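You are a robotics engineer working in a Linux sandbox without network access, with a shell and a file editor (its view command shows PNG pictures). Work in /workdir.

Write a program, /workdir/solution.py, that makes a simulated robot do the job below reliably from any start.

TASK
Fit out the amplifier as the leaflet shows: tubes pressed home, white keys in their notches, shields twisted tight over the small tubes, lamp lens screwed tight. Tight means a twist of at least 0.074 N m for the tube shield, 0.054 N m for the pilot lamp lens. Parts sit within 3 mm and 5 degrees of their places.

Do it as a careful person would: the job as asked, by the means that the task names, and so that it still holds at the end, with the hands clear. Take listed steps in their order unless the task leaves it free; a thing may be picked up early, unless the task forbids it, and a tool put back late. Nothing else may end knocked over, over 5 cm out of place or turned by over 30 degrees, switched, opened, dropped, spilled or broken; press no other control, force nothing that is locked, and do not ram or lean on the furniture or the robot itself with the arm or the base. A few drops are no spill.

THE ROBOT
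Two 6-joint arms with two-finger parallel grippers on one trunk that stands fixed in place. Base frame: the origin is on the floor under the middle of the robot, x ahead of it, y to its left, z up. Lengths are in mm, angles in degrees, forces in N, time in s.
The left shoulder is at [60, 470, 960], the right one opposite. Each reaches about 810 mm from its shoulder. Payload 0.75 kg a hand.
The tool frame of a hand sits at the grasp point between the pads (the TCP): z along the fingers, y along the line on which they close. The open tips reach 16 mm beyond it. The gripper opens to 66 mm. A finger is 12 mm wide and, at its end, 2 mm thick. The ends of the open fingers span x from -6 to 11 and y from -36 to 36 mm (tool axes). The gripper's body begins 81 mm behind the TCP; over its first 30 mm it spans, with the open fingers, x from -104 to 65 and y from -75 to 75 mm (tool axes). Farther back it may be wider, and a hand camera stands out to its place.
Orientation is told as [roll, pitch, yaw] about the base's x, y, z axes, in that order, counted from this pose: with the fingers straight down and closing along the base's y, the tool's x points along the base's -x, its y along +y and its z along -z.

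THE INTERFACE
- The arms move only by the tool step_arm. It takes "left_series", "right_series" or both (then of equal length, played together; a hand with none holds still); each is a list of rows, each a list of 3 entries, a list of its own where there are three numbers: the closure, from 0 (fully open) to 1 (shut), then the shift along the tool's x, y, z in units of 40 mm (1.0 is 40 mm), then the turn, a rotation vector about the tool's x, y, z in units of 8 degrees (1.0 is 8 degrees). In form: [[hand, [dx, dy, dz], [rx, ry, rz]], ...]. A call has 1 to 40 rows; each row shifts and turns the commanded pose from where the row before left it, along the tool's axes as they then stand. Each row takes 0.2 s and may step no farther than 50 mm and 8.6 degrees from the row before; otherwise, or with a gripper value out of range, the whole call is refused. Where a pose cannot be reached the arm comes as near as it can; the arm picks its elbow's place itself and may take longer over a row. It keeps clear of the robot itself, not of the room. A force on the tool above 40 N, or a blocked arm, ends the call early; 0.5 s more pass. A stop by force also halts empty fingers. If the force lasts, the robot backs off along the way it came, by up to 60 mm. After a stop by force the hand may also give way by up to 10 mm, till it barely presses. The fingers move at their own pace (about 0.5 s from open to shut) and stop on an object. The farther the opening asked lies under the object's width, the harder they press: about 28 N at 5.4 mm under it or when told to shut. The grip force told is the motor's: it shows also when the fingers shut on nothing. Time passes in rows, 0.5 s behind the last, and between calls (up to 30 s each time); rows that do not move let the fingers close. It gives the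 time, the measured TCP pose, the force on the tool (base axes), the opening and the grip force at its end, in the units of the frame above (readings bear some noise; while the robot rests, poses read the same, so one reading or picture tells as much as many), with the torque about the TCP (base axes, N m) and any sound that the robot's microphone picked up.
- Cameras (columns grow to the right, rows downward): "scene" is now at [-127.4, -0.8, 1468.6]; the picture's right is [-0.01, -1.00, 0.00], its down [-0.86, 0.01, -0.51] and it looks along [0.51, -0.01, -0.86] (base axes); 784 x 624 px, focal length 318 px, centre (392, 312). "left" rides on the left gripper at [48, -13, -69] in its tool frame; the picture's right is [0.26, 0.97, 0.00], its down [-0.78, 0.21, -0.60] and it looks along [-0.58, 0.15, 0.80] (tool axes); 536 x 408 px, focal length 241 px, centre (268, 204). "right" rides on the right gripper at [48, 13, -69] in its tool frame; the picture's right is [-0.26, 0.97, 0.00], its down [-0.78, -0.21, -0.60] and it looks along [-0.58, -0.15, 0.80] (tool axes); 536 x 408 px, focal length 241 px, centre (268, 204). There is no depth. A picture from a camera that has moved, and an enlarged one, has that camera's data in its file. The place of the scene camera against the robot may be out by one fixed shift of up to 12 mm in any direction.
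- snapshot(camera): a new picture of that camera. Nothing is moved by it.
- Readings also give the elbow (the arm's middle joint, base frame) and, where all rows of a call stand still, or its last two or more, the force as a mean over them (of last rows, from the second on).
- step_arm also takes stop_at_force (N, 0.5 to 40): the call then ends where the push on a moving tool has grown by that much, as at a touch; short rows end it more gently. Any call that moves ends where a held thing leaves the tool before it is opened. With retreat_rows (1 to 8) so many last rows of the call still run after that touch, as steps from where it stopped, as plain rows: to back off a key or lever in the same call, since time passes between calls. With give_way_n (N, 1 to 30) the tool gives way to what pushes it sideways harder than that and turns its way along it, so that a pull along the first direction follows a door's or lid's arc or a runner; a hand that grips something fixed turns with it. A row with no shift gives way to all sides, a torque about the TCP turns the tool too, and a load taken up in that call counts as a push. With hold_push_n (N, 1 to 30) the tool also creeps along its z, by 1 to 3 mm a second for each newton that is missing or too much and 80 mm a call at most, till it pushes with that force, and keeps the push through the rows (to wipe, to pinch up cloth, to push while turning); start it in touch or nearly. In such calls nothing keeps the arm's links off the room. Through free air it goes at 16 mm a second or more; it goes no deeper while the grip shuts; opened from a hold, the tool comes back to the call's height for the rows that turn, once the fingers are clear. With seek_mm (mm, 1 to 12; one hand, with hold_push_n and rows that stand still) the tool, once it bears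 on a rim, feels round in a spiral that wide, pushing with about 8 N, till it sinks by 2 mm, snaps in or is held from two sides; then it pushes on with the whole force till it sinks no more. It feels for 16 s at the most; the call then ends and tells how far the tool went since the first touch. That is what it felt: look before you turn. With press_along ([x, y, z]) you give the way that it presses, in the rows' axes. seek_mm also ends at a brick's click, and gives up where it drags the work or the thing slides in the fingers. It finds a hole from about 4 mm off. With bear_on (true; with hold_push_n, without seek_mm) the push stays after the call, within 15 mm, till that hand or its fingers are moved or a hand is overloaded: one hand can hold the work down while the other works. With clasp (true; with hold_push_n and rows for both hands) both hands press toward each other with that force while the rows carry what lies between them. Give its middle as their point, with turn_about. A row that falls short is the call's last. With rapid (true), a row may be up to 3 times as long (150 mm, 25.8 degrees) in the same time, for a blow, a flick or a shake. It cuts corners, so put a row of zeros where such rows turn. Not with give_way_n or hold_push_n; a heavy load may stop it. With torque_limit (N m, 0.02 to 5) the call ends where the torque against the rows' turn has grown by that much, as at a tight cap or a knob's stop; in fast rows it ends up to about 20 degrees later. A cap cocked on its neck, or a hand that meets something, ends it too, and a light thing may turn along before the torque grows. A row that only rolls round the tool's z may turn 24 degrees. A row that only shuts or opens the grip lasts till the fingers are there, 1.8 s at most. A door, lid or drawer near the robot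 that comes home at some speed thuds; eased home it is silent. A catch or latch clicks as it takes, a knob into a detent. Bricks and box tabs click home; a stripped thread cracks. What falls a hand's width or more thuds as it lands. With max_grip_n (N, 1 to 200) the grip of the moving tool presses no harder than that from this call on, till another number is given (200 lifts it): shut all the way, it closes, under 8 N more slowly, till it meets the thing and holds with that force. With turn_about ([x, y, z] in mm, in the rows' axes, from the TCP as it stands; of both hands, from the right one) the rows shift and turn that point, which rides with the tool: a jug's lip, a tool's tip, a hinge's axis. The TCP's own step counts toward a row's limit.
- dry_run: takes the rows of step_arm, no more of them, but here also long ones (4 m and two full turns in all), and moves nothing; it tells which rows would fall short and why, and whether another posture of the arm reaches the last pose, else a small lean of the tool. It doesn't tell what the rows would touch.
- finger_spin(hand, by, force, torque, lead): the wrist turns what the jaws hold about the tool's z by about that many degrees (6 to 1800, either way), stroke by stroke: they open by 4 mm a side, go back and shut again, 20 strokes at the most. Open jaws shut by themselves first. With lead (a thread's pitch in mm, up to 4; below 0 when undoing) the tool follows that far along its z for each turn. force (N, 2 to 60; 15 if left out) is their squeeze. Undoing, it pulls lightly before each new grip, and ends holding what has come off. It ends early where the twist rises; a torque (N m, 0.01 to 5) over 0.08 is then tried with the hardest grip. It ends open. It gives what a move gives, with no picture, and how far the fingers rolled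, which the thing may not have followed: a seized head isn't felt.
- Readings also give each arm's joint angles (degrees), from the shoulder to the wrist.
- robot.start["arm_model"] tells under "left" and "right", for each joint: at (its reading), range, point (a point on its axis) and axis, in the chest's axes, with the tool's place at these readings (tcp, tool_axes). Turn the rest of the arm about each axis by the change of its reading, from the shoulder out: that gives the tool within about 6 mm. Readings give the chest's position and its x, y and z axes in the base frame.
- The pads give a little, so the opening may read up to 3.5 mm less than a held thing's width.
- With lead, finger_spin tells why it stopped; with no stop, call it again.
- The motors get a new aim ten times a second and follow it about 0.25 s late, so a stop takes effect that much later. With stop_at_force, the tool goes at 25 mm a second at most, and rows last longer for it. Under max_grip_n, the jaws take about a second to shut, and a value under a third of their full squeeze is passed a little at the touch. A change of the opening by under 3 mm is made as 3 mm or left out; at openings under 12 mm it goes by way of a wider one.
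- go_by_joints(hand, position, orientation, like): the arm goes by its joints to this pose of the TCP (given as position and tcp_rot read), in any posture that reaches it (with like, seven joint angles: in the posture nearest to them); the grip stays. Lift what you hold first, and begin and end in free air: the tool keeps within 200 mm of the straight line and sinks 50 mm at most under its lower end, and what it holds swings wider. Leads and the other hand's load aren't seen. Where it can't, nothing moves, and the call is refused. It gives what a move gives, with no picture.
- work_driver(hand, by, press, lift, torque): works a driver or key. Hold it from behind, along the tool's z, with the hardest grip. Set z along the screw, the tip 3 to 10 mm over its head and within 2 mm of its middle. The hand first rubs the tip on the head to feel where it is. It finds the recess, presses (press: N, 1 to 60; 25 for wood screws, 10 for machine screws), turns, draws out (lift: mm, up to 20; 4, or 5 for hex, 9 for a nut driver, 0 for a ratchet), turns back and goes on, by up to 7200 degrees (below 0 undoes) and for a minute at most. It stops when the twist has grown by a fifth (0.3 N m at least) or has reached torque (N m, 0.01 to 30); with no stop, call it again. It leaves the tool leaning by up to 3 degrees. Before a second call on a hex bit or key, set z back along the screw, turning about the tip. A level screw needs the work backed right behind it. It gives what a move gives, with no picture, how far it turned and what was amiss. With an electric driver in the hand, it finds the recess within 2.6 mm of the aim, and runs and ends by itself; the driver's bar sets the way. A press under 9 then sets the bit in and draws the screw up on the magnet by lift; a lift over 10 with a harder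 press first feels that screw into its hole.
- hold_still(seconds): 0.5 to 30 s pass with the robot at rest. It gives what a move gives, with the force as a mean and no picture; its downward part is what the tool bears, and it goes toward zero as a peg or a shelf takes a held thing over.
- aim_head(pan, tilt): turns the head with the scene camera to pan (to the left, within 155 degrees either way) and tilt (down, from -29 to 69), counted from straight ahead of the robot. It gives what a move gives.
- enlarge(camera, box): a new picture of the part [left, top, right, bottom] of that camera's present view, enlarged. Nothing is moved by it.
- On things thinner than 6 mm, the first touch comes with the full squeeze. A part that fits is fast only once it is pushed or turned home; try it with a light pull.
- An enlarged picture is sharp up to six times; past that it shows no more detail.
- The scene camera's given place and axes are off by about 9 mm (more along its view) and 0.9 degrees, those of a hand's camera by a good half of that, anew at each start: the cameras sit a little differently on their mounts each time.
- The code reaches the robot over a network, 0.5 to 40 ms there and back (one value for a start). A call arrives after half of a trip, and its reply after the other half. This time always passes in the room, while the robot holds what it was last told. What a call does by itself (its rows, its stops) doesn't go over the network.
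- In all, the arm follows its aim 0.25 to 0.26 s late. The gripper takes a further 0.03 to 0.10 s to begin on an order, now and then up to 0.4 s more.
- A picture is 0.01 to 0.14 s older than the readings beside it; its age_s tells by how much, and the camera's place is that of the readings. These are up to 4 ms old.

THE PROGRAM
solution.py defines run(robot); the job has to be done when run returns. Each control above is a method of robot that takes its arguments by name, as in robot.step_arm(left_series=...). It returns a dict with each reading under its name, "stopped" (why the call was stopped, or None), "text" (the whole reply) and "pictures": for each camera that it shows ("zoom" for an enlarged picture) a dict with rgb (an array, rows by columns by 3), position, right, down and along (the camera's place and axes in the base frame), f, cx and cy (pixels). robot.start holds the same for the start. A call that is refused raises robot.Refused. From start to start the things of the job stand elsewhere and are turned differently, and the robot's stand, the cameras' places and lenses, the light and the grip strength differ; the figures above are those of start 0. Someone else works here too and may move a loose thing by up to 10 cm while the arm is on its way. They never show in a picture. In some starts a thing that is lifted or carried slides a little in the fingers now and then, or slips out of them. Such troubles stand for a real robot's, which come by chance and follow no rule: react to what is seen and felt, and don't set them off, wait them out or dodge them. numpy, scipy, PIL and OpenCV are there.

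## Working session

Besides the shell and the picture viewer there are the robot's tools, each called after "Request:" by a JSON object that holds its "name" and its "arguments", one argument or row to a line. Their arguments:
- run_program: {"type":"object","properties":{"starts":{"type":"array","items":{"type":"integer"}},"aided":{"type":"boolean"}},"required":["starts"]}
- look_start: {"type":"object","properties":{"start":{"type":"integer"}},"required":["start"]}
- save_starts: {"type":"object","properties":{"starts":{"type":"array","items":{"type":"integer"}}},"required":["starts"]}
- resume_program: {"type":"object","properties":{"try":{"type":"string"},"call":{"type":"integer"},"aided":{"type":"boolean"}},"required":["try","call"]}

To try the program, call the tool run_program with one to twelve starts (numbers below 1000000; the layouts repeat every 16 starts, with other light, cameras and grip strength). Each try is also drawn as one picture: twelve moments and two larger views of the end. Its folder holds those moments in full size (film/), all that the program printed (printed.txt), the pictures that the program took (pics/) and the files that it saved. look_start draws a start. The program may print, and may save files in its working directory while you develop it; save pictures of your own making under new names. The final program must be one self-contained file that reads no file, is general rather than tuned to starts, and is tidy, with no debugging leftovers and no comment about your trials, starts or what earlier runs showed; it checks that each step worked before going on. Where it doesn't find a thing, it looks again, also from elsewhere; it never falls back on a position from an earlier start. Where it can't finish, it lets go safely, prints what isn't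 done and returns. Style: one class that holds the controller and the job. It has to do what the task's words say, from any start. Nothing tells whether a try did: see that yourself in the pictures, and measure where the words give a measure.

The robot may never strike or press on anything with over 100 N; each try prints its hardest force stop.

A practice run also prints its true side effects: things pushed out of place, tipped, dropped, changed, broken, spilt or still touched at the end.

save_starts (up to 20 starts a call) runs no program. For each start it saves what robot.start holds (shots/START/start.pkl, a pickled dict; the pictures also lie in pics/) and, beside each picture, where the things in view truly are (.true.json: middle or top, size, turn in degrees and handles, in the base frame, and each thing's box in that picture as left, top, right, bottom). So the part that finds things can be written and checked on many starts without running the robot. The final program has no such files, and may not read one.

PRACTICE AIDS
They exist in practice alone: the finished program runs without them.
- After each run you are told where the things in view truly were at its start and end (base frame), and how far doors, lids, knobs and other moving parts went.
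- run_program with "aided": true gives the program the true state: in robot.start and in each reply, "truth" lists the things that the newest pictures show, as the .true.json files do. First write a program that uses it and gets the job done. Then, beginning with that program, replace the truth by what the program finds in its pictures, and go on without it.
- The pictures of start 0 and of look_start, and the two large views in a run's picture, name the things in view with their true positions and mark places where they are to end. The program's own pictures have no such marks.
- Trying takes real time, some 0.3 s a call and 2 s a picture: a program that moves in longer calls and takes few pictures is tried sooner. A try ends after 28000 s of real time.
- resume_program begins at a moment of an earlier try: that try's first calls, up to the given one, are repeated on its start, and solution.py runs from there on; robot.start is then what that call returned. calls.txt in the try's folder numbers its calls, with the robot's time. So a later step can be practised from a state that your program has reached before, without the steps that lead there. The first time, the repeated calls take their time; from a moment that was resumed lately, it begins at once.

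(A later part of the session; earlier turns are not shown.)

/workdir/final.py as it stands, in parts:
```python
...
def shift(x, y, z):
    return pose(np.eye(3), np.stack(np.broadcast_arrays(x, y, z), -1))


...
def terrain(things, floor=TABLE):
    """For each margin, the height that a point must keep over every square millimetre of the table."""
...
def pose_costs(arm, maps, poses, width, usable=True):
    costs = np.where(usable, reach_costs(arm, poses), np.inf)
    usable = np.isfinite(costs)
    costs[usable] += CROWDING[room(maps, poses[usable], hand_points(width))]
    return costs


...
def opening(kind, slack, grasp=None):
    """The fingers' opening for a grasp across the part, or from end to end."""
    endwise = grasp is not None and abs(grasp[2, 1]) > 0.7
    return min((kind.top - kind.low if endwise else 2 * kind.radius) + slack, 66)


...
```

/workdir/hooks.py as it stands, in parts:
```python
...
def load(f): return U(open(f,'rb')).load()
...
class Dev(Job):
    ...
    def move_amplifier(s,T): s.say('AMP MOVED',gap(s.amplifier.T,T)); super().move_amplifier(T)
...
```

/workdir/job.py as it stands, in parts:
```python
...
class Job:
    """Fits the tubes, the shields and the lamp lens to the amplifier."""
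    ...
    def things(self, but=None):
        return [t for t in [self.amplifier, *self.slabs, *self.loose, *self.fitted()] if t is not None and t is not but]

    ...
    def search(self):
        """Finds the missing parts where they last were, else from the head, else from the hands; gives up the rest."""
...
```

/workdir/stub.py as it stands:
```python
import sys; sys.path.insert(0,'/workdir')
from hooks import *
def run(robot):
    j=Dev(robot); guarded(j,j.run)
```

```bash
cd /workdir && sed -n 140,390p geo.py
```

```text
    middle = np.array([560.0, 0.0, TABLE])
    return inverse(side, inv(moved(np.eye(4), error[6:12], middle)) @ T @ inv(moved(FINGERS_IN_TOOL, error[12:]))) - error[:6]


ERROR_SIZES = np.array([0.7, 0.7, 0.7, 1.8, 1.8, 1.8, 12, 12, 3, 0.3, 0.3, 0.7, 0.4, 0.4, 0.5, 0.25, 0.25, 0.3])
STIFFNESS = np.array([300, 250, 400, 60, 110, 30])  # N m per radian


def play(side, q):
    """How far the aim must lead each joint to hold it against its weight, and to overcome its friction."""
    T = forward(side, q)
    reach = np.mean([np.hypot(*(T[:2, 3] - k * T[:2, 2] - shoulder(side)[:2])) for k in (0, WRIST)])
    return np.array([0, -0.00295 * reach, -0.3, 0, 0, 0]), np.array([0.17, 0.62 + 0.0012 * reach, 0.5, 0.17, 0.3, 0.2])


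def jacobian(side, q):
    """Shift (mm) and turn (degrees) of the tool per degree of each joint."""
    return gap(forward(side, q), forward(side, q + 0.01 * np.eye(6))).T / 0.01


# ---------------------------------------------------------------- convex solids, as rows of bounding planes


def hull(points):
    return np.unique(ConvexHull(points).equations.round(5), axis=0)


def grid(*axes):
    return np.stack(np.meshgrid(*axes, indexing="ij"), -1).reshape(-1, len(axes)).astype(float)


def ring(radius, z, at=(0, 0), n=12):
    a = np.arange(n) * 2 * np.pi / n
    return np.stack([at[0] + radius * np.cos(a), at[1] + radius * np.sin(a), np.full(n, z)], 1)


def block(x, y, z):
    return hull(grid(x, y, z))


def drum(radius, z0, z1, at=(0, 0)):
    return np.r_[ring(radius, z0, at), ring(radius, z1, at)]


def placed(T, solids):
    return [solid @ inv(T) for solid in solids]


def hidden(points, eye, solids, slack=0.4):
    """Which points lie behind a solid, seen from the eye."""
    out = np.zeros(len(points), bool)
    for solid in solids:
        rate = (points - eye) @ solid[:, :3].T
        cut = -(solid[:, :3] @ eye + solid[:, 3] + slack) / np.where(rate == 0, 1e-9, rate)
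        out |= np.where(rate < 0, cut, 0).max(1).clip(0) < np.where(rate >= 0, cut, 1).min(1).clip(None, 1)
    return out


# ---------------------------------------------------------------- fitting models to pictures

GREEN, LIGHT, WOOD, PALE, DARK, SOOT, RED, AMBER, GLOSS, GAUDY = range(10)
BLURS = (6, 3, 1.2, 0)


def camera_pose(position, right, down, along, **_):
    U, _, V = np.linalg.svd(np.stack([right, down, along], 1))
    return pose(U @ V, position)


def edge_maps(rgb):
    """The direction (as a doubled angle) and the clearness of edges, at several blurs; the wide blurs leave shading out."""
    gx, gy = cv2.Sobel(rgb, -1, 1, 0, scale=1 / 8), cv2.Sobel(rgb, -1, 0, 1, scale=1 / 8)
    xx, yy, xy = (gx * gx).mean(2), (gy * gy).mean(2), (gx * gy).mean(2)
    edge = np.dstack([xx - yy, 2 * xy]) / (cv2.dilate(xx + yy, np.ones((3, 3))) + (1.5 + 0.012 * rgb.mean(2)) ** 2)[..., None]
    shading = sum((g * cv2.GaussianBlur(g, (0, 0), 2.5)).mean(2) for g in (gx, gy)) / (xx + yy + 0.1)
    crisp = edge * (3 - 3 * shading).clip(0, 1.3)[..., None]
    return [cv2.GaussianBlur(crisp if b > 2 else edge, (0, 0), b) * float(np.hypot(b / 1.2, 1)) ** 0.75 if b else edge for b in BLURS]


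def gloss(light, grey, scale):
    """How much the brightness varies within grey areas: little on mats, much on glass and metal."""
    inner = cv2.erode(grey.astype(np.float32), np.ones((2 * int(max(0.7 * scale, 1)) + 1,) * 2))
    share, mean, square = (cv2.GaussianBlur(inner * light ** power, (0, 0), 2.2 * scale) for power in range(3))
    return np.sqrt((square * share - mean ** 2).clip(0)) / share.clip(0.15) * grey


def tone_maps(rgb, scale):
    """How well each tone describes a pixel, in -1..1 (from red on, in 0..1); the scale is in pixels per mm."""
    (r, g, b), light = np.log(rgb + 6).transpose(2, 0, 1), np.log(rgb.mean(2) + 6)
    level = light - np.percentile(light[::4, ::4], 85)
    wood, dark = (r - b - 0.26) / 0.12, -(level + 0.55) / 0.3
    grey = (np.abs(r - b) < 0.32) & (np.abs(g - (r + b) / 2) < 0.09)
    tones = ((g - r - 0.05) / 0.1, (light - cv2.blur(light, (121, 121))) / 0.4, wood, np.minimum(0.3 - dark, -wood), dark,
             np.minimum(dark + 0.5, -wood), (r - g - np.maximum(g - b + 0.1, 0.4)) / 0.1, np.minimum(r - g - 0.36, g - b - 0.4) / 0.1,
             gloss(level, grey, scale) / 0.2 - 0.25, np.maximum(np.maximum(r, g) - b - 0.9, np.maximum(g, b) - r - 0.55) / 0.15)
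    return np.array([tone.clip(-1 if name < RED else 0, 1) for name, tone in enumerate(tones)], np.float32)


def make_view(picture, eye, blocked=()):
    """A picture prepared for fitting; the blocked solids hide what is behind them."""
    rgb = cv2.GaussianBlur(np.asarray(picture["rgb"], np.float32), (0, 0), 0.8)
    scale = picture["f"] / max(1.15 * (eye[2, 3] - TABLE - 15), 150)
    return Bag(eye=eye, f=picture["f"], centre=np.array([picture["cx"], picture["cy"]]) - 0.5, rgb=picture["rgb"], scale=scale,
               size=np.array(rgb.shape[1::-1]), edges=edge_maps(rgb), tones=tone_maps(rgb, scale), blocked=list(blocked))


def pixels(view, points):
    C = (points - view.eye[:3, 3]) @ view.eye[:3, :3]
    return (C[..., :2] * (view.f / np.maximum(C[..., 2:], 1)) + view.centre).astype(np.float32)


def in_view(view, points, solids=()):
    uv = pixels(view, points)
    return ((uv > 2) & (uv < view.size - 3)).all(1) & ~hidden(points, view.eye[:3, 3], [*solids, *view.blocked])


def where_shown(view, places, mask):
    """The places that are in view where the mask is set."""
    places = places[in_view(view, places)]
    u, v = pixels(view, places).astype(int).T
    return places[mask[v, u]]


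def segment(a, b, n):
    """Edge marks: rows of a point and the edge's direction there."""
    a, b = np.array(a, float), np.array(b, float)
    return np.c_[a + np.outer((np.arange(n) + 0.5) / n, b - a), np.tile(unit(b - a), (n, 1))]


def circle(radius, z, at=(0, 0), n=24):
    return np.c_[ring(radius, z, at, n), np.cross(UP, ring(1, 0, n=n))]


def flanks(eye, radius, z0, z1, at=(0, 0), n=6):
    """The two outlines of an upright cylinder."""
    d = eye[:2] - at
    angles = np.arctan2(d[1], d[0]) + np.array([1, -1]) * np.arccos(min(1, radius / np.hypot(*d)))
    feet = at + radius * np.c_[np.cos(angles), np.sin(angles)]
    return np.vstack([segment((*p, z0), (*p, z1), n) for p in feet])


def spots(points, weights):
    """Tone marks: rows of a point, a tone expected there and its weight (below 0: not that tone)."""
    return np.vstack([np.c_[points, np.tile(pair, (len(points), 1))] for pair in weights.items()])


def visible_marks(view, model, T):
    solids = placed(T, model.opaque)
    return [m[in_view(view, apply(T, m[:, :3]), solids)] for m in model.marks(apply(inv(T), view.eye[:3, 3]))]


def full_score(marks):
    edges, tones = marks
    return len(edges) + np.where(tones[:, 3] < RED, np.abs(tones[:, 4]), tones[:, 4].clip(0)).sum()


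def projected(view, poses, points):
    """Pixel columns and rows of the points at each of the poses."""
    rows = (inv(view.eye) @ poses)[:, :3].reshape(-1, 4).astype(np.float32)
    x, y, z = (rows[:, :3] @ points.T.astype(np.float32) + rows[:, 3:]).reshape(len(poses), 3, -1).swapaxes(0, 1)
    zoom = np.float32(view.f) / np.maximum(z, 1)
    return x * zoom + np.float32(view.centre[0]), y * zoom + np.float32(view.centre[1])


def evidence(view, marks, poses, level):
    """How well the marks agree with the picture at each of the (similar) poses."""
    edges, tones = marks
    total = np.zeros(len(poses))
    if len(edges):
        d = unit(np.subtract(*(pixels(view, apply(poses[0], edges[:, :3] + k * edges[:, 3:])) for k in (0.5, 0))))
        found = cv2.remap(view.edges[level], *projected(view, poses, edges[:, :3]), cv2.INTER_LINEAR)
        total += found.reshape(len(poses), -1) @ np.c_[d[:, 1] ** 2 - d[:, 0] ** 2, -2 * d[:, 0] * d[:, 1]].ravel()
    if len(tones):
        u, v = projected(view, poses, tones[:, :3])
        v = v.clip(0, int(view.size[1]) - 1) + (tones[:, 3] * view.size[1]).astype(np.float32)
        total += cv2.remap(view.tones.reshape(-1, view.size[0]), u, v, cv2.INTER_LINEAR) @ tones[:, 4]
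    return total


def fit(views, model, T, spread, pivot=None, levels=(0, 1, 1, 2, 2, 3, 3, 3), samples=120, rounds=4):
    """The model's pose near T that suits the views best; the columns of spread are the likely steps from T."""
    mean, root, best = np.zeros(spread.shape[1]), np.eye(spread.shape[1]), T
    weights = np.log(samples // 6 + 0.5) - np.log(np.arange(samples // 6) + 1)
    weights /= weights.sum()
    for level in levels:
        marks = [visible_marks(view, model, best) for view in views]
        for _ in range(rounds):
            Z = mean + np.r_[[0 * mean], rng.normal(size=(samples, len(mean)))] @ root.T
            poses = moved(T, Z @ spread.T, pivot)
            score = sum(evidence(v, m, poses, level) for v, m in zip(views, marks)) - np.sum(Z * Z, 1) / 2
            steps = Z[np.argsort(-score)[:len(weights)]] - mean
            mean = mean + weights @ steps
            root = np.linalg.cholesky(0.75 * (steps.T * weights) @ steps + 0.25 * root @ root.T)
        best = moved(T, spread @ mean, pivot)
    marks = [visible_marks(view, model, best) for view in views]
    total = sum(evidence(v, m, best[None], -1)[0] for v, m in zip(views, marks))
    count = sum(map(full_score, marks))
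    return Bag(T=best, score=total - mean @ mean / 2, match=total / max(count, 1), count=count)


# ---------------------------------------------------------------- the hand and the amplifier


def finger_solids(width):
    stations = (17, (-6, 6), (-0.5, 3)), (-50, (-37, 30), (3, 28)), (-80, (-30, 25), (5, 28))
    return [hull(np.vstack([grid(x, s * (width / 2 + np.array(y)), [z]) for z, x, y in stations])) for s in (1, -1)]


def finger_model(width):
    lines = (((-5.05, 0, 16), (5.05, 0, 16), 14), ((-5.05, 0, 16), (-18.2, 3.45, -24), 30),
             ((5.05, 1.67, 16), (13.1, 19.2, -24), 30), ((5.05, 0, 16), (12.6, 4.45, -24), 12))
    edges = np.vstack([segment(*((np.array([a, b]) + [0, width / 2, 0]) * [1, s, 1]), n) for a, b, n in lines for s in (1, -1)])
    return Bag(marks=lambda eye: (edges, np.zeros((0, 5))), opaque=[])


# The amplifier's frame: origin in the middle of its top, x toward its back, y to the left.
DECK = 55.0
PREAMP, OCTAL, PILOT = [(-46, 115), (-46, 45), (-46, -25)], [(32, 58), (32, 0), (32, -58)], (-46, -110)


def amplifier_model():
    pieces = [grid((-80, 80), (-160, 160), (-DECK, 0)), drum(4.2, 0, 12.2, PILOT)]
    for s in (1, -1):
        pieces += [grid((21, 51), (95 * s, 155 * s), (0, 68)), grid((2, 70), (99 * s, 151 * s), (0, 63))]
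    pieces += [drum(11.5, 0, 9.2, p) for p in PREAMP] + [drum(19.5, 0, 12, p) for p in OCTAL]
    knobs = grid((-94, -80), (-150, 150), (-DECK, -8))
    leaflet = np.r_[grid((120, 330), (-245, 245), [-DECK]), grid((265, 330), (-245, 245), [220])]
    rims = [drum(20, 0, 17, p) for p in OCTAL] + [drum(11, 0, 4, PILOT)]
    edges = [segment((x, -159, 0), (x, 159, 0), 30) for x in (-79.6, 78.7)]
    edges += [segment((-79, y, 0), (79, y, 0), 16) for y in (-159.3, 159.3)]
    edges += [circle(10.85, 3.75, PILOT), circle(3.6, 12.2, PILOT, 10)]
    for p in PREAMP:
        edges += [circle(16, 2.1, p, 32), circle(11.55, 9.2, p), circle(6.55, 9.2, p, 20)]
    for p in OCTAL:
        arrow = (10.25, p[1], 0), (1.7, p[1] + 4.2, 0), (1.7, p[1] - 4.2, 0)
        edges += [circle(19.5, 0, p), circle(19.5, 16.8, p, 32), circle(16.4, 16.8, p), circle(10.3, 11.8, p, 20)]
        edges += [segment(arrow[i - 1], arrow[i], 5) for i in range(3)]
    across, along = np.arange(-72, 80, 12), np.arange(-150, 151, 12)
    top = grid(across, along, [0])
    top = top[np.min([np.hypot(*(top[:, :2] - p).T) for p in PREAMP + OCTAL + [PILOT]], 0) > 22]
    tones = np.vstack([spots(top, {GREEN: 0.2}), spots(np.r_[grid((-88, 88), along, [0]), grid(across, (-168, 168), [0])], {GREEN: -0.2}),
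                       spots(ring(7, 4, PILOT), {GREEN: -0.3})] + [spots(ring(9, 9.2, p), {LIGHT: 0.5}) for p in PREAMP]
                      + [spots(ring(r, 16.8, p), {GREEN: -0.3}) for p in OCTAL for r in (8, 16)])
    return Bag(name="amplifier", marks=lambda eye: (np.vstack(edges + [flanks(eye, 19.5, 0, 16.8, p, 3) for p in OCTAL]), tones),
               opaque=[hull(p) for p in pieces], solids=[hull(p) for p in pieces], pieces=pieces + rims + [knobs, leaflet])


AMPLIFIER = amplifier_model()
```

View /workdir/runs/056_start59/o1138_inspect.jpg

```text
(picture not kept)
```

```bash
cd /workdir && cat > tmp/lg2.py <<'E'
from hooks import *
d=load('runs/056_start59/state_1138.pkl')
j=Dev.__new__(Dev); vars(j).update(d)
j.move_amplifier=Job.move_amplifier
Job.move_amplifier(j,shift(526,-65,795)); j.loose=[]
maps=terrain(j.things())
arm=j.arms[1]
for y in (-175,-190,-205,-220,-240,-260,-280):
    row=[]
    for x in (60,70,80,90,100,110,120,130,140,160):
        T=shift(526+x,-65+y,740); G=T@LENS.grasps
        row.append(min((pose_costs(arm,maps,G,opening(LENS,s))+LENS.grasp_costs+e).min() for s,e in SLACKS))
    print(y,np.array(row))
E
./py tmp/lg2.py; ./py - <<'E'
import json,glob,numpy as np
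for f in sorted(glob.glob('/workdir/shots/*/pics/*scene.true.json'))[:16]:
    t=json.load(open(f)); t=t if isinstance(t,list) else t.get('things',t)
    c=[a for a in t if 'chassis' in a['name']]; l=[a for a in t if 'leaflet' in a['name']]
    if l and c: print(f.split('/')[3],np.array(l[0].get('centre',l[0].get('top')))-c[0]['centre'],l[0].get('size'),l[0].get('yaw'),l[0].get('tilt'))
E
```

```text
-175 [ 2.2  2.8  5.1  7.3  4.5 49.8  inf  inf  inf  inf]
-190 [ 1.5  1.5  1.8  2.5  3.2 25.8  inf  inf  inf  inf]
-205 [ 1.5  1.5  1.5  1.6  3.  22.3  inf  inf  inf  inf]
-220 [ 1.5  1.   1.5  1.5  2.9 15.   inf  inf  inf  inf]
-240 [ 1.   1.   1.   1.5  1.5  1.5  3.2 18.   inf  inf]
-260 [ 1.   1.   1.   1.2  1.5  1.5  2.1  3.1 11.5 20.4]
-280 [1.  1.  1.  1.  1.3 1.5 1.5 1.5 2.5 3.1]
```

```bash
cd /workdir && mkdir -p old/c12 && cp geo.py parts.py plan.py job.py hooks.py old/c12/ && cp stub.py solution.py && df -h /workdir | tail -1 && du -sh runs
```

```text
/dev/vda        252G  7.9G   74G  10% /
6.1G	runs
```

Request:
{"name": "run_program", "arguments": {
  "starts": [64,65,66,67,68,69,71,75]
}}

```text
start 64: the program ran to its end; ended at 1436 s after 977 calls; force stops 0; side effects: none; picture: runs/061_start64/film.png
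truly, at the start (base frame, mm): amplifier chassis middle [520.0, -65.0, 801.0], turned -90.0 degrees; power tube middle [529.0, 350.0, 793.0], turned -44.0 degrees; power tube middle [537.0, 284.0, 793.0], turned -139.0 degrees; rectifier tube middle [430.0, 400.0, 755.0], turned 128.0 degrees; small glass tube middle [427.0, 336.0, 750.0], turned 78.0 degrees; small glass tube middle [366.0, 184.0, 751.0], turned -176.0 degrees; small glass tube middle [435.0, 248.0, 750.0], turned 168.0 degrees; tube shield middle [584.0, -271.0, 757.0], turned -18.0 degrees; tube shield middle [420.0, -572.0, 754.0], turned 67.0 degrees; tube shield middle [557.0, -393.0, 763.0], turned -175.0 degrees; pilot lamp lens middle [586.0, -309.0, 749.0], turned 128.0 degrees; tube holder middle [510.0, 279.0, 749.0], turned -84.0 degrees; shield board middle [505.0, -355.0, 744.0], turned -90.0 degrees; red patch lead middle [642.0, 280.0, 748.0]; red plug middle [621.0, 386.0, 751.0], turned 0.0 degrees; yellow patch lead middle [641.0, -410.0, 748.0]
truly, at the end (base frame, mm): amplifier chassis middle [520.0, -65.0, 801.0], turned -90.0 degrees; power tube middle [556.0, -65.0, 841.0], turned -89.0 degrees; power tube middle [556.0, -7.0, 841.0], turned -89.0 degrees; rectifier tube middle [556.0, -123.0, 835.0], turned -91.0 degrees; small glass tube middle [480.0, -90.0, 824.0], turned 166.0 degrees; tube shield middle [480.0, -90.0, 827.0], turned 56.0 degrees; tube shield middle [480.0, -20.0, 827.0], turned -124.0 degrees; tube shield middle [480.0, 50.0, 827.0], turned 111.0 degrees; pilot lamp lens middle [480.0, -175.0, 808.0], turned 56.0 degrees
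6.8 g22.1
[951]   stop: step_arm stopped in row 3 (right hand): the torque grew by the amount asked; the commanded pose is now the measured one
[951]    stroke [-0.1 -0.1 -0.4] -2 F[ 0.2 -0.5  1.8] M[-0.08, 0.01, -0.11] w17.8 g26.0
[952]   turned 1117 True
[954] STATE review tube shield 1 t=1411 cpu=197
[961] height tube shield 1 [-0.8 -0. ] True m0.50/154 [-0.3  0.1 -0.3  0.3] 
[961] STATE review tube shield 2 t=1418 cpu=198
[966] height tube shield 2 [0.3 0. ] True m0.57/157 [ 0.3  0.1  0.2 -0. ] 
[966] STATE review tube shield 3 t=1423 cpu=199
[970] height tube shield 3 [-0.5 -0. ] True m0.64/157 [ 0.3 -0.1  0.1  0.3] 
[970] STATE review pilot lamp lens t=1427 cpu=200
[974]   learn right m0.72 n111 None
[974] height pilot lamp lens [-0.3 -0. ] True m0.55/129 [-0.1  0.2  0.6 -1. ] 
[974] STATE park  t=1431 cpu=201
[974] STATE park  t=1431 cpu=201
[977] STATE park  t=1436 cpu=201
[977] STATE park  t=1436 cpu=201
The amplifier is fitted out.
[977] END t 1435.9 cpu 201 troubles 0 []
.                                                                                                                                                                                                                                                                                                                                                                                                                                                                                                                                                                                                                                                                                                                                                                                                                                                                                                                                                                                                                                                                                                                                                                                                                                                                                                                                                                                                                                                          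                                                                                                  .

start 65: the program ran to its end; ended at 1747 s after 1177 calls; force stops 0; side effects: none; picture: runs/061_start65/film.png
truly, at the start (base frame, mm): amplifier chassis middle [520.0, -65.0, 801.0], turned -90.0 degrees; power tube middle [532.0, 314.0, 793.0], turned -50.0 degrees; power tube middle [411.0, 273.0, 754.0], turned 166.0 degrees; rectifier tube middle [448.0, 124.0, 755.0], turned 80.0 degrees; small glass tube middle [581.0, 233.0, 750.0], turned -92.0 degrees; small glass tube middle [473.0, 245.0, 779.0], turned -90.0 degrees; small glass tube middle [473.0, 369.0, 750.0], turned -163.0 degrees; tube shield middle [463.0, -256.0, 759.0], turned 134.0 degrees; tube shield middle [495.0, -456.0, 759.0], turned -112.0 degrees; tube shield middle [322.0, -450.0, 754.0], turned -176.0 degrees; pilot lamp lens middle [477.0, -320.0, 758.0], turned 70.0 degrees; shield board middle [505.0, -355.0, 744.0], turned -90.0 degrees; tube holder middle [505.0, 245.0, 749.0], turned -90.0 degrees
truly, at the end (base frame, mm): amplifier chassis middle [520.0, -65.0, 801.0], turned -90.0 degrees; power tube middle [556.0, -7.0, 841.0], turned -89.0 degrees; power tube middle [556.0, -65.0, 841.0], turned -90.0 degrees; rectifier tube middle [556.0, -123.0, 835.0], turned -89.0 degrees; small glass tube middle [480.0, -90.0, 824.0], turned -158.0 degrees; tube shield middle [480.0, -90.0, 827.0], turned 26.0 degrees; tube shield middle [480.0, -20.0, 827.0], turned 91.0 degrees; tube shield middle [480.0, 50.0, 827.0], turned -13.0 degrees; pilot lamp lens middle [480.0, -175.0, 808.0], turned 71.0 degrees
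 M[-0.09, 0.05, -0.14] w17.8 g25.9
[1151]   stop: step_arm stopped in row 5 (right hand): the torque grew by the amount asked; the commanded pose is now the measured one
[1151]    stroke [-1.2 -0.5 -1.1] -18 F[0.8 0.8 2.7] M[-0.11, 0.09, -0.1] w16.9 g24.1
[1152]   turned 1094 True
[1154] STATE review tube shield 1 t=1722 cpu=302
[1161] height tube shield 1 [-0.8 -0. ] True m0.49/156 [-0.1  0.2 -0.2  0.2] 
[1161] STATE review tube shield 2 t=1729 cpu=303
[1165] height tube shield 2 [-0.2 -0. ] True m0.51/153 [-0.1  0.2 -0.   0.2] 
[1165] STATE review tube shield 3 t=1733 cpu=304
[1169] height tube shield 3 [-0.3 -0. ] True m0.62/154 [0.2 0.1 0.4 0.2] 
[1169] STATE review pilot lamp lens t=1738 cpu=305
[1173] height pilot lamp lens [-0.8 -0. ] True m0.56/129 [-0.  -0.1  0.2  0.2] 
[1173] STATE park  t=1742 cpu=306
[1173] STATE park  t=1742 cpu=306
[1177] STATE park  t=1748 cpu=307
[1177] STATE park  t=1748 cpu=307
The amplifier is fitted out.
[1177] END t 1747.5 cpu 307 troubles 0 []
.                                                                                                                                                                                                                                                                                                                                                                                                                                                                                                                                                                                                                                                                                                                                                                                                                                                                                                                                                                                                                                                                                                                                                                                                                                                                                                                                                                                                                                                          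                                                                                                  .

start 66: the program ran to its end; ended at 1326 s after 926 calls; force stops 0; side effects: none; picture: runs/061_start66/film.png
truly, at the start (base frame, mm): amplifier chassis middle [520.0, -15.0, 801.0], turned -90.0 degrees; power tube middle [532.0, 363.0, 793.0], turned -50.0 degrees; power tube middle [532.0, 296.0, 793.0], turned -145.0 degrees; rectifier tube middle [531.0, 224.0, 787.0], turned -65.0 degrees; small glass tube middle [447.0, 423.0, 750.0], turned 104.0 degrees; small glass tube middle [473.0, 295.0, 779.0], turned -90.0 degrees; small glass tube middle [464.0, 177.0, 750.0], turned -96.0 degrees; tube shield middle [547.0, -315.0, 762.0], turned -108.0 degrees; tube shield middle [474.0, -269.0, 763.0], turned -141.0 degrees; tube shield middle [355.0, -186.0, 754.0], turned 141.0 degrees; pilot lamp lens middle [488.0, -208.0, 749.0], turned -52.0 degrees; shield board middle [505.0, -305.0, 744.0], turned -90.0 degrees; tube holder middle [505.0, 295.0, 749.0], turned -90.0 degrees
truly, at the end (base frame, mm): amplifier chassis middle [520.0, -15.0, 801.0], turned -90.0 degrees; power tube middle [556.0, -15.0, 841.0], turned -90.0 degrees; power tube middle [556.0, 43.0, 841.0], turned -88.0 degrees; rectifier tube middle [556.0, -73.0, 835.0], turned -89.0 degrees; small glass tube middle [480.0, -40.0, 824.0], turned 154.0 degrees; tube shield middle [480.0, 30.0, 827.0], turned 101.0 degrees; tube shield middle [480.0, 100.0, 827.0], turned 152.0 degrees; tube shield middle [480.0, -40.0, 827.0], turned 49.0 degrees; pilot lamp lens middle [480.0, -125.0, 808.0], turned -111.0 degrees
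 F[1.4 1.1 2.2] M[-0.02, 0.0, -0.1] w17.8 g26.8
[901]   stop: step_arm stopped in row 2 (right hand): the torque grew by the amount asked; the commanded pose is now the measured one
[901]    stroke [ 0.3 -0.  -1.5] -1 F[-0.9 -1.   0. ] M[0.01, -0.13, -0.03] w17.2 g26.5
[902]   turned 1137 True
[904] STATE review tube shield 1 t=1301 cpu=178
[911] height tube shield 1 [-0.2 -0. ] True m0.58/153 [ 0.2 -0.1  0.  -0.3] 
[911] STATE review tube shield 2 t=1308 cpu=179
[915] height tube shield 2 [-0.1  0. ] True m0.49/154 [ 0. -0. -0.  0.] 
[915] STATE review tube shield 3 t=1312 cpu=180
[919] height tube shield 3 [-0.6 -0. ] True m0.58/154 [-0.  -0.1 -0.   0.2] 
[919] STATE review pilot lamp lens t=1316 cpu=181
[923] height pilot lamp lens [-0.5 -0. ] True m0.54/129 [ 0.2  0.1 -1.6  0.9] 
[923] STATE park  t=1321 cpu=182
[923] STATE park  t=1321 cpu=182
[926] STATE park  t=1326 cpu=182
[926] STATE park  t=1326 cpu=182
The amplifier is fitted out.
[926] END t 1325.6 cpu 182 troubles 0 []
.                                                                                                                                                                                                                                                                                                                                                                                                                                                                                                                                                                                                                                                                                                                                                                                                                                                                                                                                                                                                                                                                                                                                                                                                                                                                                                                                                                                                                                                          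                                                                                                  .

start 67: the program ran to its end; ended at 1691 s after 1135 calls; force stops 0; side effects: none; picture: runs/061_start67/film.png
truly, at the start (base frame, mm): amplifier chassis middle [570.0, 35.0, 801.0], turned -90.0 degrees; power tube middle [582.0, 414.0, 793.0], turned -50.0 degrees; power tube middle [582.0, 346.0, 793.0], turned -145.0 degrees; rectifier tube middle [582.0, 216.0, 779.0], turned 60.0 degrees; small glass tube middle [523.0, 415.0, 779.0], turned -90.0 degrees; small glass tube middle [481.0, 332.0, 750.0], turned 171.0 degrees; small glass tube middle [527.0, 227.0, 750.0], turned -89.0 degrees; tube shield middle [632.0, -193.0, 754.0], turned -18.0 degrees; tube shield middle [503.0, -210.0, 762.0], turned 103.0 degrees; tube shield middle [558.0, -245.0, 763.0], turned -115.0 degrees; pilot lamp lens middle [530.0, -348.0, 758.0], turned 141.0 degrees; shield board middle [544.0, -270.0, 744.0], turned -88.0 degrees; tube holder middle [555.0, 345.0, 749.0], turned -90.0 degrees
truly, at the end (base frame, mm): amplifier chassis middle [570.0, 35.0, 801.0], turned -90.0 degrees; power tube middle [606.0, 35.0, 841.0], turned -88.0 degrees; power tube middle [606.0, 93.0, 841.0], turned -90.0 degrees; rectifier tube middle [606.0, -23.0, 835.0], turned -91.0 degrees; small glass tube middle [530.0, 10.0, 824.0], turned 131.0 degrees; small glass tube middle [530.0, 80.0, 824.0], turned 165.0 degrees; tube shield middle [530.0, 10.0, 827.0], turned -155.0 degrees; tube shield middle [530.0, 80.0, 827.0], turned 119.0 degrees; tube shield middle [530.0, 150.0, 827.0], turned 167.0 degrees; pilot lamp lens middle [530.0, -75.0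, 808.0], turned 16.0 degrees
 M[-0.2, 0.1, -0.17] w17.0 g22.7
[1110]   stop: step_arm stopped in row 3 (right hand): the torque grew by the amount asked; the commanded pose is now the measured one
[1110]    stroke [ 0.4 -3.5 -4.3] -8 F[-3.6 -1.6  0. ] M[0.08, -0.2, -0.19] w16.8 g24.1
[1111]   turned 1206 True
[1113] STATE review tube shield 1 t=1666 cpu=237
[1120] height tube shield 1 [0.5 0. ] True m0.60/157 [ 0.1  0.1 -0.1 -0. ] 
[1120] STATE review tube shield 2 t=1674 cpu=238
[1124] height tube shield 2 [0.4 0. ] True m0.61/156 [ 0.2  0.2 -0.   0.2] 
[1124] STATE review tube shield 3 t=1678 cpu=239
[1128] height tube shield 3 [-0.1 -0. ] True m0.51/154 [-0.   0.1 -0.1  0.4] 
[1128] STATE review pilot lamp lens t=1682 cpu=240
[1132] height pilot lamp lens [ 0.8 -0. ] True m0.66/129 [-0.2  0.2 -0.2 -0.5] 
[1132] STATE park  t=1686 cpu=241
[1132] STATE park  t=1686 cpu=241
[1135] STATE park  t=1691 cpu=241
[1135] STATE park  t=1691 cpu=241
The amplifier is fitted out.
[1135] END t 1691.3 cpu 241 troubles 0 []
.                                                                                                                                                                                                                                                                                                                                                                                                                                                                                                                                                                                                                                                                                                                                                                                                                                                                                                                                                                                                                                                                                                                                                                                                                                                                                                                                                                                                                            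                                                                                                                                .

start 68: the program ran to its end; ended at 1382 s after 938 calls; force stops 0; side effects: none; picture: runs/061_start68/film.png
truly, at the start (base frame, mm): amplifier chassis middle [578.0, 38.0, 801.0], turned -91.0 degrees; power tube middle [581.0, 414.0, 793.0], turned -50.0 degrees; power tube middle [582.0, 347.0, 793.0], turned -145.0 degrees; rectifier tube middle [581.0, 274.0, 787.0], turned -65.0 degrees; small glass tube middle [482.0, 372.0, 750.0], turned 96.0 degrees; small glass tube middle [484.0, 464.0, 750.0], turned 66.0 degrees; small glass tube middle [480.0, 268.0, 750.0], turned -173.0 degrees; tube shield middle [423.0, -424.0, 754.0], turned 35.0 degrees; tube shield middle [505.0, -285.0, 762.0], turned -72.0 degrees; tube shield middle [593.0, -203.0, 763.0], turned 2.0 degrees; pilot lamp lens middle [517.0, -182.0, 758.0], turned 158.0 degrees; shield board middle [552.0, -255.0, 744.0], turned -88.0 degrees
truly, at the end (base frame, mm): amplifier chassis middle [578.0, 38.0, 801.0], turned -91.0 degrees; power tube middle [614.0, 37.0, 841.0], turned -90.0 degrees; power tube middle [615.0, 95.0, 841.0], turned -91.0 degrees; rectifier tube middle [613.0, -21.0, 835.0], turned -90.0 degrees; small glass tube middle [537.0, 14.0, 824.0], turned -141.0 degrees; tube shield middle [540.0, 154.0, 827.0], turned -82.0 degrees; tube shield middle [539.0, 84.0, 827.0], turned 93.0 degrees; tube shield middle [537.0, 14.0, 827.0], turned 115.0 degrees; pilot lamp lens middle [536.0, -71.0, 808.0], turned 98.0 degrees
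-35 F[ 0.9  1.4 -0.4] M[0.16, -0.13, -0.15] w17.9 g28.6
[911]   stop: step_arm stopped in row 5 (right hand): the torque grew by the amount asked; the commanded pose is now the measured one
[911]    stroke [0.4 0.5 0.9] -15 F[-2.3 -0.7  0.1] M[0.14, -0.21, -0.13] w16.7 g28.0
[912]   turned 1150 True
[914] STATE review tube shield 1 t=1356 cpu=175
[922] height tube shield 1 [-0.5  0. ] True m0.58/156 [0.3 0.2 0.1 0.1] 
[922] STATE review tube shield 2 t=1364 cpu=176
[926] height tube shield 2 [0.3 0. ] True m0.59/158 [0.2 0.2 0.1 0. ] 
[926] STATE review tube shield 3 t=1368 cpu=177
[930] height tube shield 3 [-0.5  0. ] True m0.50/156 [ 0.1  0.2 -0.1  0.2] 
[930] STATE review pilot lamp lens t=1372 cpu=177
[935] height pilot lamp lens [ 0.4 -0. ] True m0.60/129 [ 0.   0.1 -0.8 -0.2] 
[935] STATE park  t=1377 cpu=178
[935] STATE park  t=1377 cpu=178
[938] STATE park  t=1382 cpu=178
[938] STATE park  t=1382 cpu=178
The amplifier is fitted out.
[938] END t 1382.0 cpu 178 troubles 0 []
.                                                                                                                                                                                                                                                                                                                                                                                                                                                                                                                                                                                                                                                                                                                                                                                                                                                                                                                                                                                                                                                                                                                                                                                                                                                                                                                                                                                                                                                          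                                                                                                  .

start 69: the program ran to its end; ended at 1344 s after 894 calls; force stops 0; side effects: none; picture: runs/061_start69/film.png
truly, at the start (base frame, mm): amplifier chassis middle [570.0, 85.0, 801.0], turned -90.0 degrees; power tube middle [575.0, 459.0, 793.0], turned -50.0 degrees; power tube middle [575.0, 392.0, 793.0], turned -145.0 degrees; rectifier tube middle [574.0, 320.0, 787.0], turned -65.0 degrees; small glass tube middle [440.0, 505.0, 751.0], turned -33.0 degrees; small glass tube middle [466.0, 436.0, 750.0], turned 135.0 degrees; small glass tube middle [516.0, 321.0, 779.0], turned -90.0 degrees; tube shield middle [502.0, -131.0, 763.0], turned -100.0 degrees; tube shield middle [579.0, -100.0, 754.0], turned 84.0 degrees; tube shield middle [520.0, -280.0, 763.0], turned 70.0 degrees; pilot lamp lens middle [618.0, -299.0, 749.0], turned -34.0 degrees; shield board middle [555.0, -205.0, 744.0], turned -90.0 degrees
truly, at the end (base frame, mm): amplifier chassis middle [570.0, 85.0, 801.0], turned -90.0 degrees; power tube middle [606.0, 85.0, 841.0], turned -90.0 degrees; power tube middle [606.0, 143.0, 841.0], turned -89.0 degrees; rectifier tube middle [606.0, 27.0, 835.0], turned -89.0 degrees; small glass tube middle [529.0, 60.0, 824.0], turned -165.0 degrees; tube shield middle [530.0, 130.0, 827.0], turned 78.0 degrees; tube shield middle [530.0, 60.0, 827.0], turned -75.0 degrees; tube shield middle [530.0, 200.0, 827.0], turned 109.0 degrees; pilot lamp lens middle [530.0, -25.0, 808.0], turned 26.0 degrees
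0.2  0.5] M[0.15, -0.13, -0.17] w16.8 g22.3
[868]   stop: step_arm stopped in row 3 (right hand): the torque grew by the amount asked; the commanded pose is now the measured one
[868]    stroke [ 0.6 -0.9 -2.1] -9 F[-3.4 -1.6 -0.1] M[0.16, -0.21, -0.15] w17.7 g26.8
[869]   turned 1124 True
[871] STATE review tube shield 1 t=1318 cpu=168
[878] height tube shield 1 [-0.3  0. ] True m0.59/155 [ 0.2  0.  -0.  -0.2] 
[878] STATE review tube shield 2 t=1325 cpu=169
[882] height tube shield 2 [ 0.1 -0. ] True m0.63/154 [ 0.2  0.1 -0.  -0.1] 
[882] STATE review tube shield 3 t=1329 cpu=170
[886] height tube shield 3 [-0.3  0. ] True m0.55/152 [-0.   0.3 -0.2 -0. ] 
[886] STATE review pilot lamp lens t=1333 cpu=171
[891] height pilot lamp lens [-0.2 -0. ] True m0.59/129 [ 0.2  0.4  0.5 -0.5] 
[891] STATE park  t=1338 cpu=172
[891] STATE park  t=1338 cpu=172
[894] STATE park  t=1344 cpu=172
[894] STATE park  t=1344 cpu=172
The amplifier is fitted out.
[894] END t 1343.7 cpu 172 troubles 0 []
.                                                                                                                                                                                                                                                                                                                                                                                                                                                                                                                                                                                                                                                                                                                                                                                                                                                                                                                                                                                                                                                                                                                                                                                                                                                                                                                                                                                                                                                          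                                                                                                  .

start 71: the program ran to its end; ended at 1648 s after 1112 calls; force stops 0; side effects: none; picture: runs/061_start71/film.png
truly, at the start (base frame, mm): amplifier chassis middle [570.0, -65.0, 801.0], turned -90.0 degrees; power tube middle [582.0, 313.0, 793.0], turned -50.0 degrees; power tube middle [582.0, 246.0, 793.0], turned -145.0 degrees; rectifier tube middle [637.0, 171.0, 755.0], turned -17.0 degrees; small glass tube middle [523.0, 315.0, 779.0], turned -90.0 degrees; small glass tube middle [482.0, 335.0, 750.0], turned -9.0 degrees; small glass tube middle [473.0, 200.0, 750.0], turned 146.0 degrees; tube shield middle [480.0, -265.0, 753.0], turned 164.0 degrees; tube shield middle [512.0, -346.0, 763.0], turned 59.0 degrees; tube shield middle [622.0, -310.0, 761.0], turned -70.0 degrees; pilot lamp lens middle [536.0, -396.0, 758.0], turned -149.0 degrees
truly, at the end (base frame, mm): amplifier chassis middle [570.0, -65.0, 801.0], turned -90.0 degrees; power tube middle [606.0, -65.0, 841.0], turned -89.0 degrees; power tube middle [606.0, -7.0, 841.0], turned -90.0 degrees; rectifier tube middle [606.0, -123.0, 835.0], turned -90.0 degrees; tube shield middle [530.0, -20.0, 827.0], turned 91.0 degrees; tube shield middle [530.0, 50.0, 827.0], turned 103.0 degrees; tube shield middle [530.0, -90.0, 827.0], turned 18.0 degrees; pilot lamp lens middle [530.0, -175.0, 808.0], turned -160.0 degrees
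, 0.12, -0.09] w17.8 g26.9
[1084]   stop: step_arm stopped in row 3 (right hand): the torque grew by the amount asked; the commanded pose is now the measured one
[1084]    stroke [-0.3  0.4  1. ] -8 F[ 0.2 -0.2  0. ] M[-0.11, -0.03, -0.12] w16.7 g25.5
[1085]   turned 1081 True
[1087] STATE review tube shield 1 t=1621 cpu=279
[1095] height tube shield 1 [ 0.3 -0. ] True m0.50/153 [-0.1 -0.1 -0.3  0.1] 
[1095] STATE review tube shield 2 t=1629 cpu=280
[1099] height tube shield 2 [-0.5  0. ] True m0.49/155 [ 0.2  0.2 -0.2  0.1] 
[1099] STATE review tube shield 3 t=1633 cpu=281
[1103] height tube shield 3 [-0.7 -0. ] True m0.55/154 [ 0.2  0.1 -0.3  0.4] 
[1103] STATE review pilot lamp lens t=1637 cpu=282
[1109] height pilot lamp lens [-0.6  0. ] True m0.54/129 [-0.   0.1 -0.6  0.1] 
[1109] STATE park  t=1643 cpu=283
[1109] STATE park  t=1643 cpu=283
[1112] STATE park  t=1648 cpu=283
[1112] STATE park  t=1648 cpu=283
The amplifier is fitted out.
[1112] END t 1647.5 cpu 283 troubles 0 []
.                                                                                                                                                                                                                                                                                                                                                                                                                                                                                                                                                                                                                                                                                                                                                                                                                                                                                                                                                                                                                                                                                                                                                                                                                                                                                                                                                                                                                                                          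                                                                                                  .

start 75: the program ran to its end; ended at 1361 s after 917 calls; force stops 0; side effects: none; picture: runs/061_start75/film.png
truly, at the start (base frame, mm): amplifier chassis middle [520.0, -65.0, 801.0], turned -90.0 degrees; power tube middle [532.0, 313.0, 793.0], turned -50.0 degrees; power tube middle [532.0, 246.0, 793.0], turned -145.0 degrees; rectifier tube middle [585.0, 194.0, 755.0], turned 169.0 degrees; small glass tube middle [473.0, 315.0, 779.0], turned -90.0 degrees; small glass tube middle [473.0, 245.0, 779.0], turned -90.0 degrees; small glass tube middle [407.0, 173.0, 751.0], turned 149.0 degrees; tube shield middle [473.0, -290.0, 763.0], turned -48.0 degrees; tube shield middle [578.0, -418.0, 753.0], turned 0.0 degrees; tube shield middle [525.0, -290.0, 763.0], turned 161.0 degrees; pilot lamp lens middle [578.0, -268.0, 749.0], turned 27.0 degrees; tube holder middle [505.0, 245.0, 749.0], turned -90.0 degrees; red patch lead middle [642.0, 280.0, 748.0]; red plug middle [621.0, 386.0, 751.0], turned 0.0 degrees; grey cable mat middle [680.0, 305.0, 742.0], turned -90.0 degrees; red plug middle [661.0, 386.0, 751.0], turned 0.0 degrees
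truly, at the end (base frame, mm): amplifier chassis middle [520.0, -65.0, 801.0], turned -90.0 degrees; power tube middle [556.0, -65.0, 841.0], turned -89.0 degrees; power tube middle [556.0, -7.0, 841.0], turned -90.0 degrees; rectifier tube middle [556.0, -123.0, 835.0], turned -90.0 degrees; small glass tube middle [480.0, 50.0, 824.0], turned -94.0 degrees; small glass tube middle [480.0, -90.0, 824.0], turned 5.0 degrees; tube shield middle [480.0, -90.0, 827.0], turned 107.0 degrees; tube shield middle [480.0, 50.0, 827.0], turned 82.0 degrees; tube shield middle [480.0, -20.0, 827.0], turned 56.0 degrees; pilot lamp lens middle [480.0, -175.0, 808.0], turned 29.0 degrees
0.9 0.4 2.4] M[-0.07, 0.01, -0.13] w16.8 g25.3
[891]   stop: step_arm stopped in row 5 (right hand): the torque grew by the amount asked; the commanded pose is now the measured one
[891]    stroke [-1.7 -0.7 -0.8] -15 F[0.5 0.  0.8] M[-0.07, -0.01, -0.11] w16.8 g26.0
[892]   turned 1108 True
[894] STATE review tube shield 1 t=1335 cpu=178
[901] height tube shield 1 [-1. -0.] True m0.49/153 [-0.1  0.2 -0.1  0.2] 
[901] STATE review tube shield 2 t=1342 cpu=179
[905] height tube shield 2 [-0.3 -0. ] True m0.50/152 [-0.1  0.1 -0.2  0.3] 
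[905] STATE review tube shield 3 t=1346 cpu=180
[909] height tube shield 3 [-0.2  0. ] True m0.61/157 [ 0.1 -0.   0.1  0.2] 
[909] STATE review pilot lamp lens t=1351 cpu=181
[913] height pilot lamp lens [-0.3  0. ] True m0.57/129 [-0.1 -0.  -0.2  0.6] 
[913] STATE park  t=1355 cpu=183
[913] STATE park  t=1355 cpu=183
[917] STATE park  t=1361 cpu=183
[917] STATE park  t=1361 cpu=183
The amplifier is fitted out.
[917] END t 1360.6 cpu 183 troubles 0 []
.                                                                                                                                                                                                                                                                                                                                                                                                                                                                                                                                                                                                                                                                                                                                                                                                                                                                                                                                                                                                                                                                                                                                                                                                                                                                                                                                                                                                                                                                                                                                                            .
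```

```bash
cd /workdir && ./py - <<'E'
import re,glob
for f in sorted(glob.glob('runs/061_start*/printed.txt')):
    out=[];cur=None;stop=False
    for l in open(f):
        if '] tighten' in l: cur=[l.split('tighten')[1].strip().replace('tube ','').replace('pilot lamp ','')]
        elif cur is not None and 'torque grew' in l: stop=True
        elif cur is not None and ' stroke ' in l:
            m=re.search(r'\] +(-?\d+) F.*M\[(.*)\]',l); mz=m.group(2).split(',')[2].strip()
            cur.append(f"{-int(m.group(1))}{'*('+mz+')' if stop else ''}"); stop=False
        elif cur is not None and 'turned' in l:
            out.append(cur[0]+': '+' '.join(cur[1:][-6:])+' ='+l.split('turned')[1].split()[0]); cur=None
    print(f[9:16],' | '.join(out))
E
```

```text
start64 shield 1 left 120 tilt30: 105*(-0.18) 15*(-0.12) =121 | shield 2 right 100 tilt30: 93*(-0.16) 3*(-0.13) =95 | shield 3 right 120 tilt10: 120 31*(-0.08) 2*(-0.11) =153 | lens right 120 tilt10: 120 120 120 120 34*(-0.14) 2*(-0.11) =1117
start65 shield 1 left 120 tilt20: 103*(-0.13) 9*(-0.13) =111 | shield 2 right 100 tilt30: 89*(-0.16) 1*(-0.1) =90 | shield 3 right 120 tilt10: 91*(-0.08) 2*(-0.04) =93 | lens right 120 tilt10: 120 120 120 120 115*(-0.14) 18*(-0.1) =1094
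start66 shield 1 left 120 tilt10: 109*(-0.11) 3*(-0.09) =111 | shield 2 left 120 tilt30: 107*(-0.16) 11*(-0.14) =119 | shield 3 right 120 tilt30: 93*(-0.11) 3*(-0.15) =95 | lens right 120 tilt10: 120 120 120 120 56*(-0.1) 1*(-0.03) =1137
start67 shield 1 left 120 tilt10: 91*(-0.11) 3*(-0.07) =94 | shield 2 left 120 tilt30: 94*(-0.17) 3*(-0.12) =97 | shield 3 left 80 tilt40: 47*(-0.02) 28*(-0.1) 3*(-0.18) 19*(-0.19) =97 | lens right 110 tilt30: 110 110 109 110 98*(-0.17) 8*(-0.19) =1206
start68 shield 1 left 120 tilt20: 86*(-0.1) 1*(-0.13) =86 | shield 2 left 110 tilt30: 110 1*(-0.17) 3*(-0.16) =114 | shield 3 left 80 tilt40: 80 80 5*(-0.17) 20*(-0.18) =185 | lens right 110 tilt30: 110 110 110 110 35*(-0.15) 15*(-0.13) =1150
start69 shield 1 left 120 tilt10: 90*(-0.13) 3*(-0.05) =92 | shield 2 left 120 tilt20: 120 38*(-0.08) 1*(-0.16) =159 | shield 3 left 100 tilt30: 99*(-0.16) 10*(-0.13) =109 | lens right 90 tilt30: 90 90 90 90 32*(-0.17) 9*(-0.15) =1124
start71 shield 1 left 100 tilt30: 100 2*(-0.15) 11*(-0.18) =112 | shield 2 right 90 tilt40: 90 3*(-0.15) 15*(-0.17) =108 | shield 3 right 120 tilt30: 120 41*(-0.16) 4*(-0.12) =165 | lens right 120 tilt10: 120 120 120 120 112*(-0.09) 8*(-0.12) =1081
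start75 shield 1 left 120 tilt30: 120 44*(-0.12) 12*(-0.17) =176 | shield 2 right 100 tilt30: 100 32*(-0.08) 3*(-0.17) =135 | shield 3 right 120 tilt10: 97*(-0.1) 8*(-0.1) =105 | lens right 120 tilt10: 120 120 120 119 15*(-0.13) 15*(-0.11) =1108
```

View /workdir/runs/061_start67/film.png

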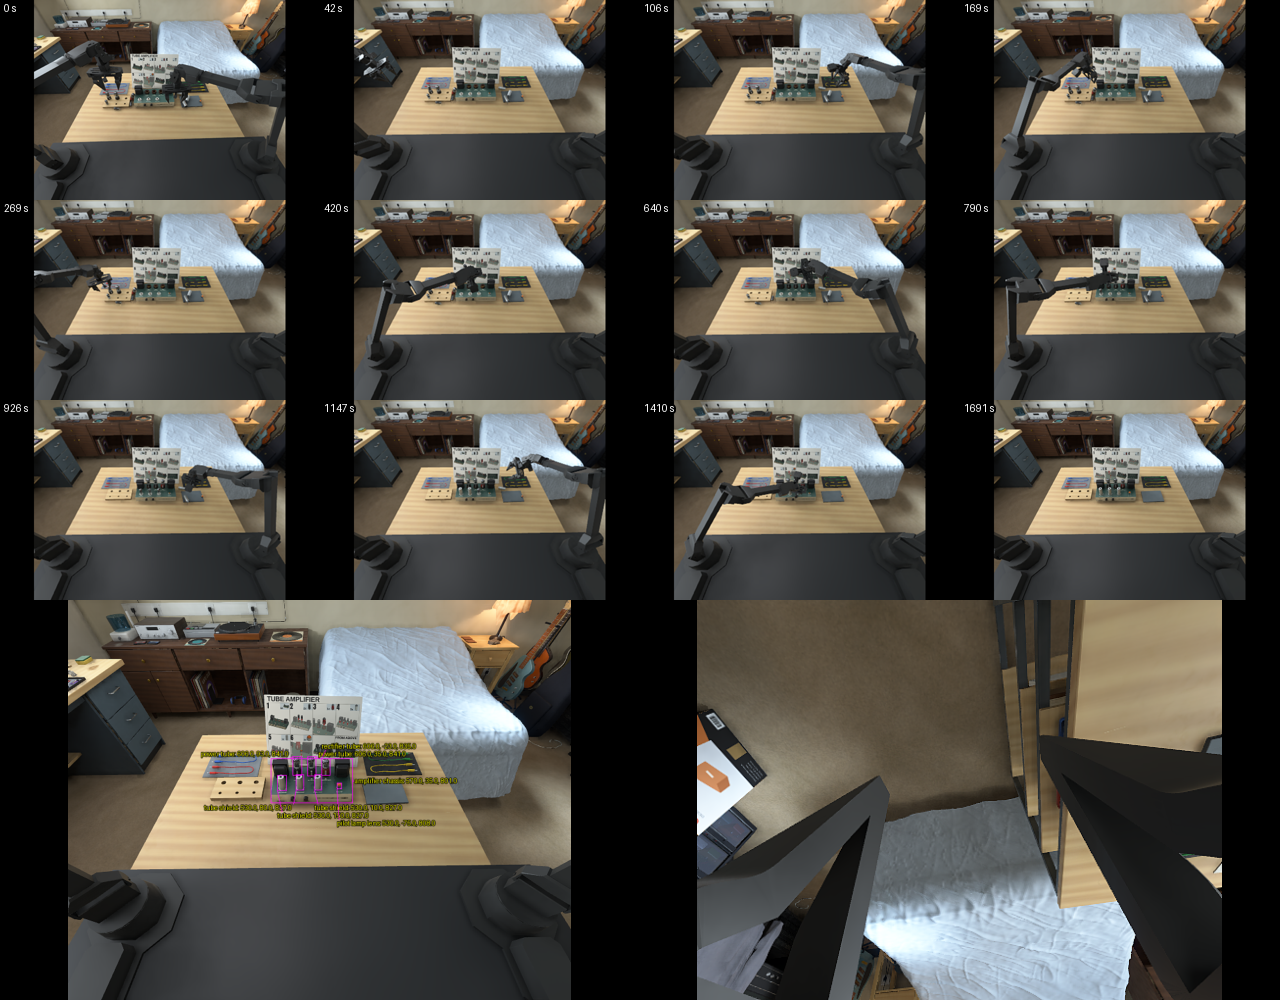

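```bash
cd /workdir && cat > solution.py <<'E'
import numpy as np, cv2
def run(robot):
    robot.step_arm(left_series=[[0,[0,1,0],[0,0,0]]]*8,right_series=[[0,[0,0,0],[0,0,0]]]*8)
    r=robot.aim_head(pan=0,tilt=40)
    p=robot.snapshot(camera='scene')['pictures']['scene']
    C=np.array([[760,185,1020],[680,-315,740]])-p['position']
    u=C@p['right']/(C@p['along'])*p['f']+p['cx']; v=C@p['down']/(C@p['along'])*p['f']+p['cy']
    z=robot.enlarge(camera='scene',box=[u[0]-5,v[0]-15,u[1]+15,v[1]+5])['pictures']['zoom']
    cv2.imwrite('leaflet.png',np.asarray(z['rgb'])[...,::-1])
E
```

```text
(no output)
```

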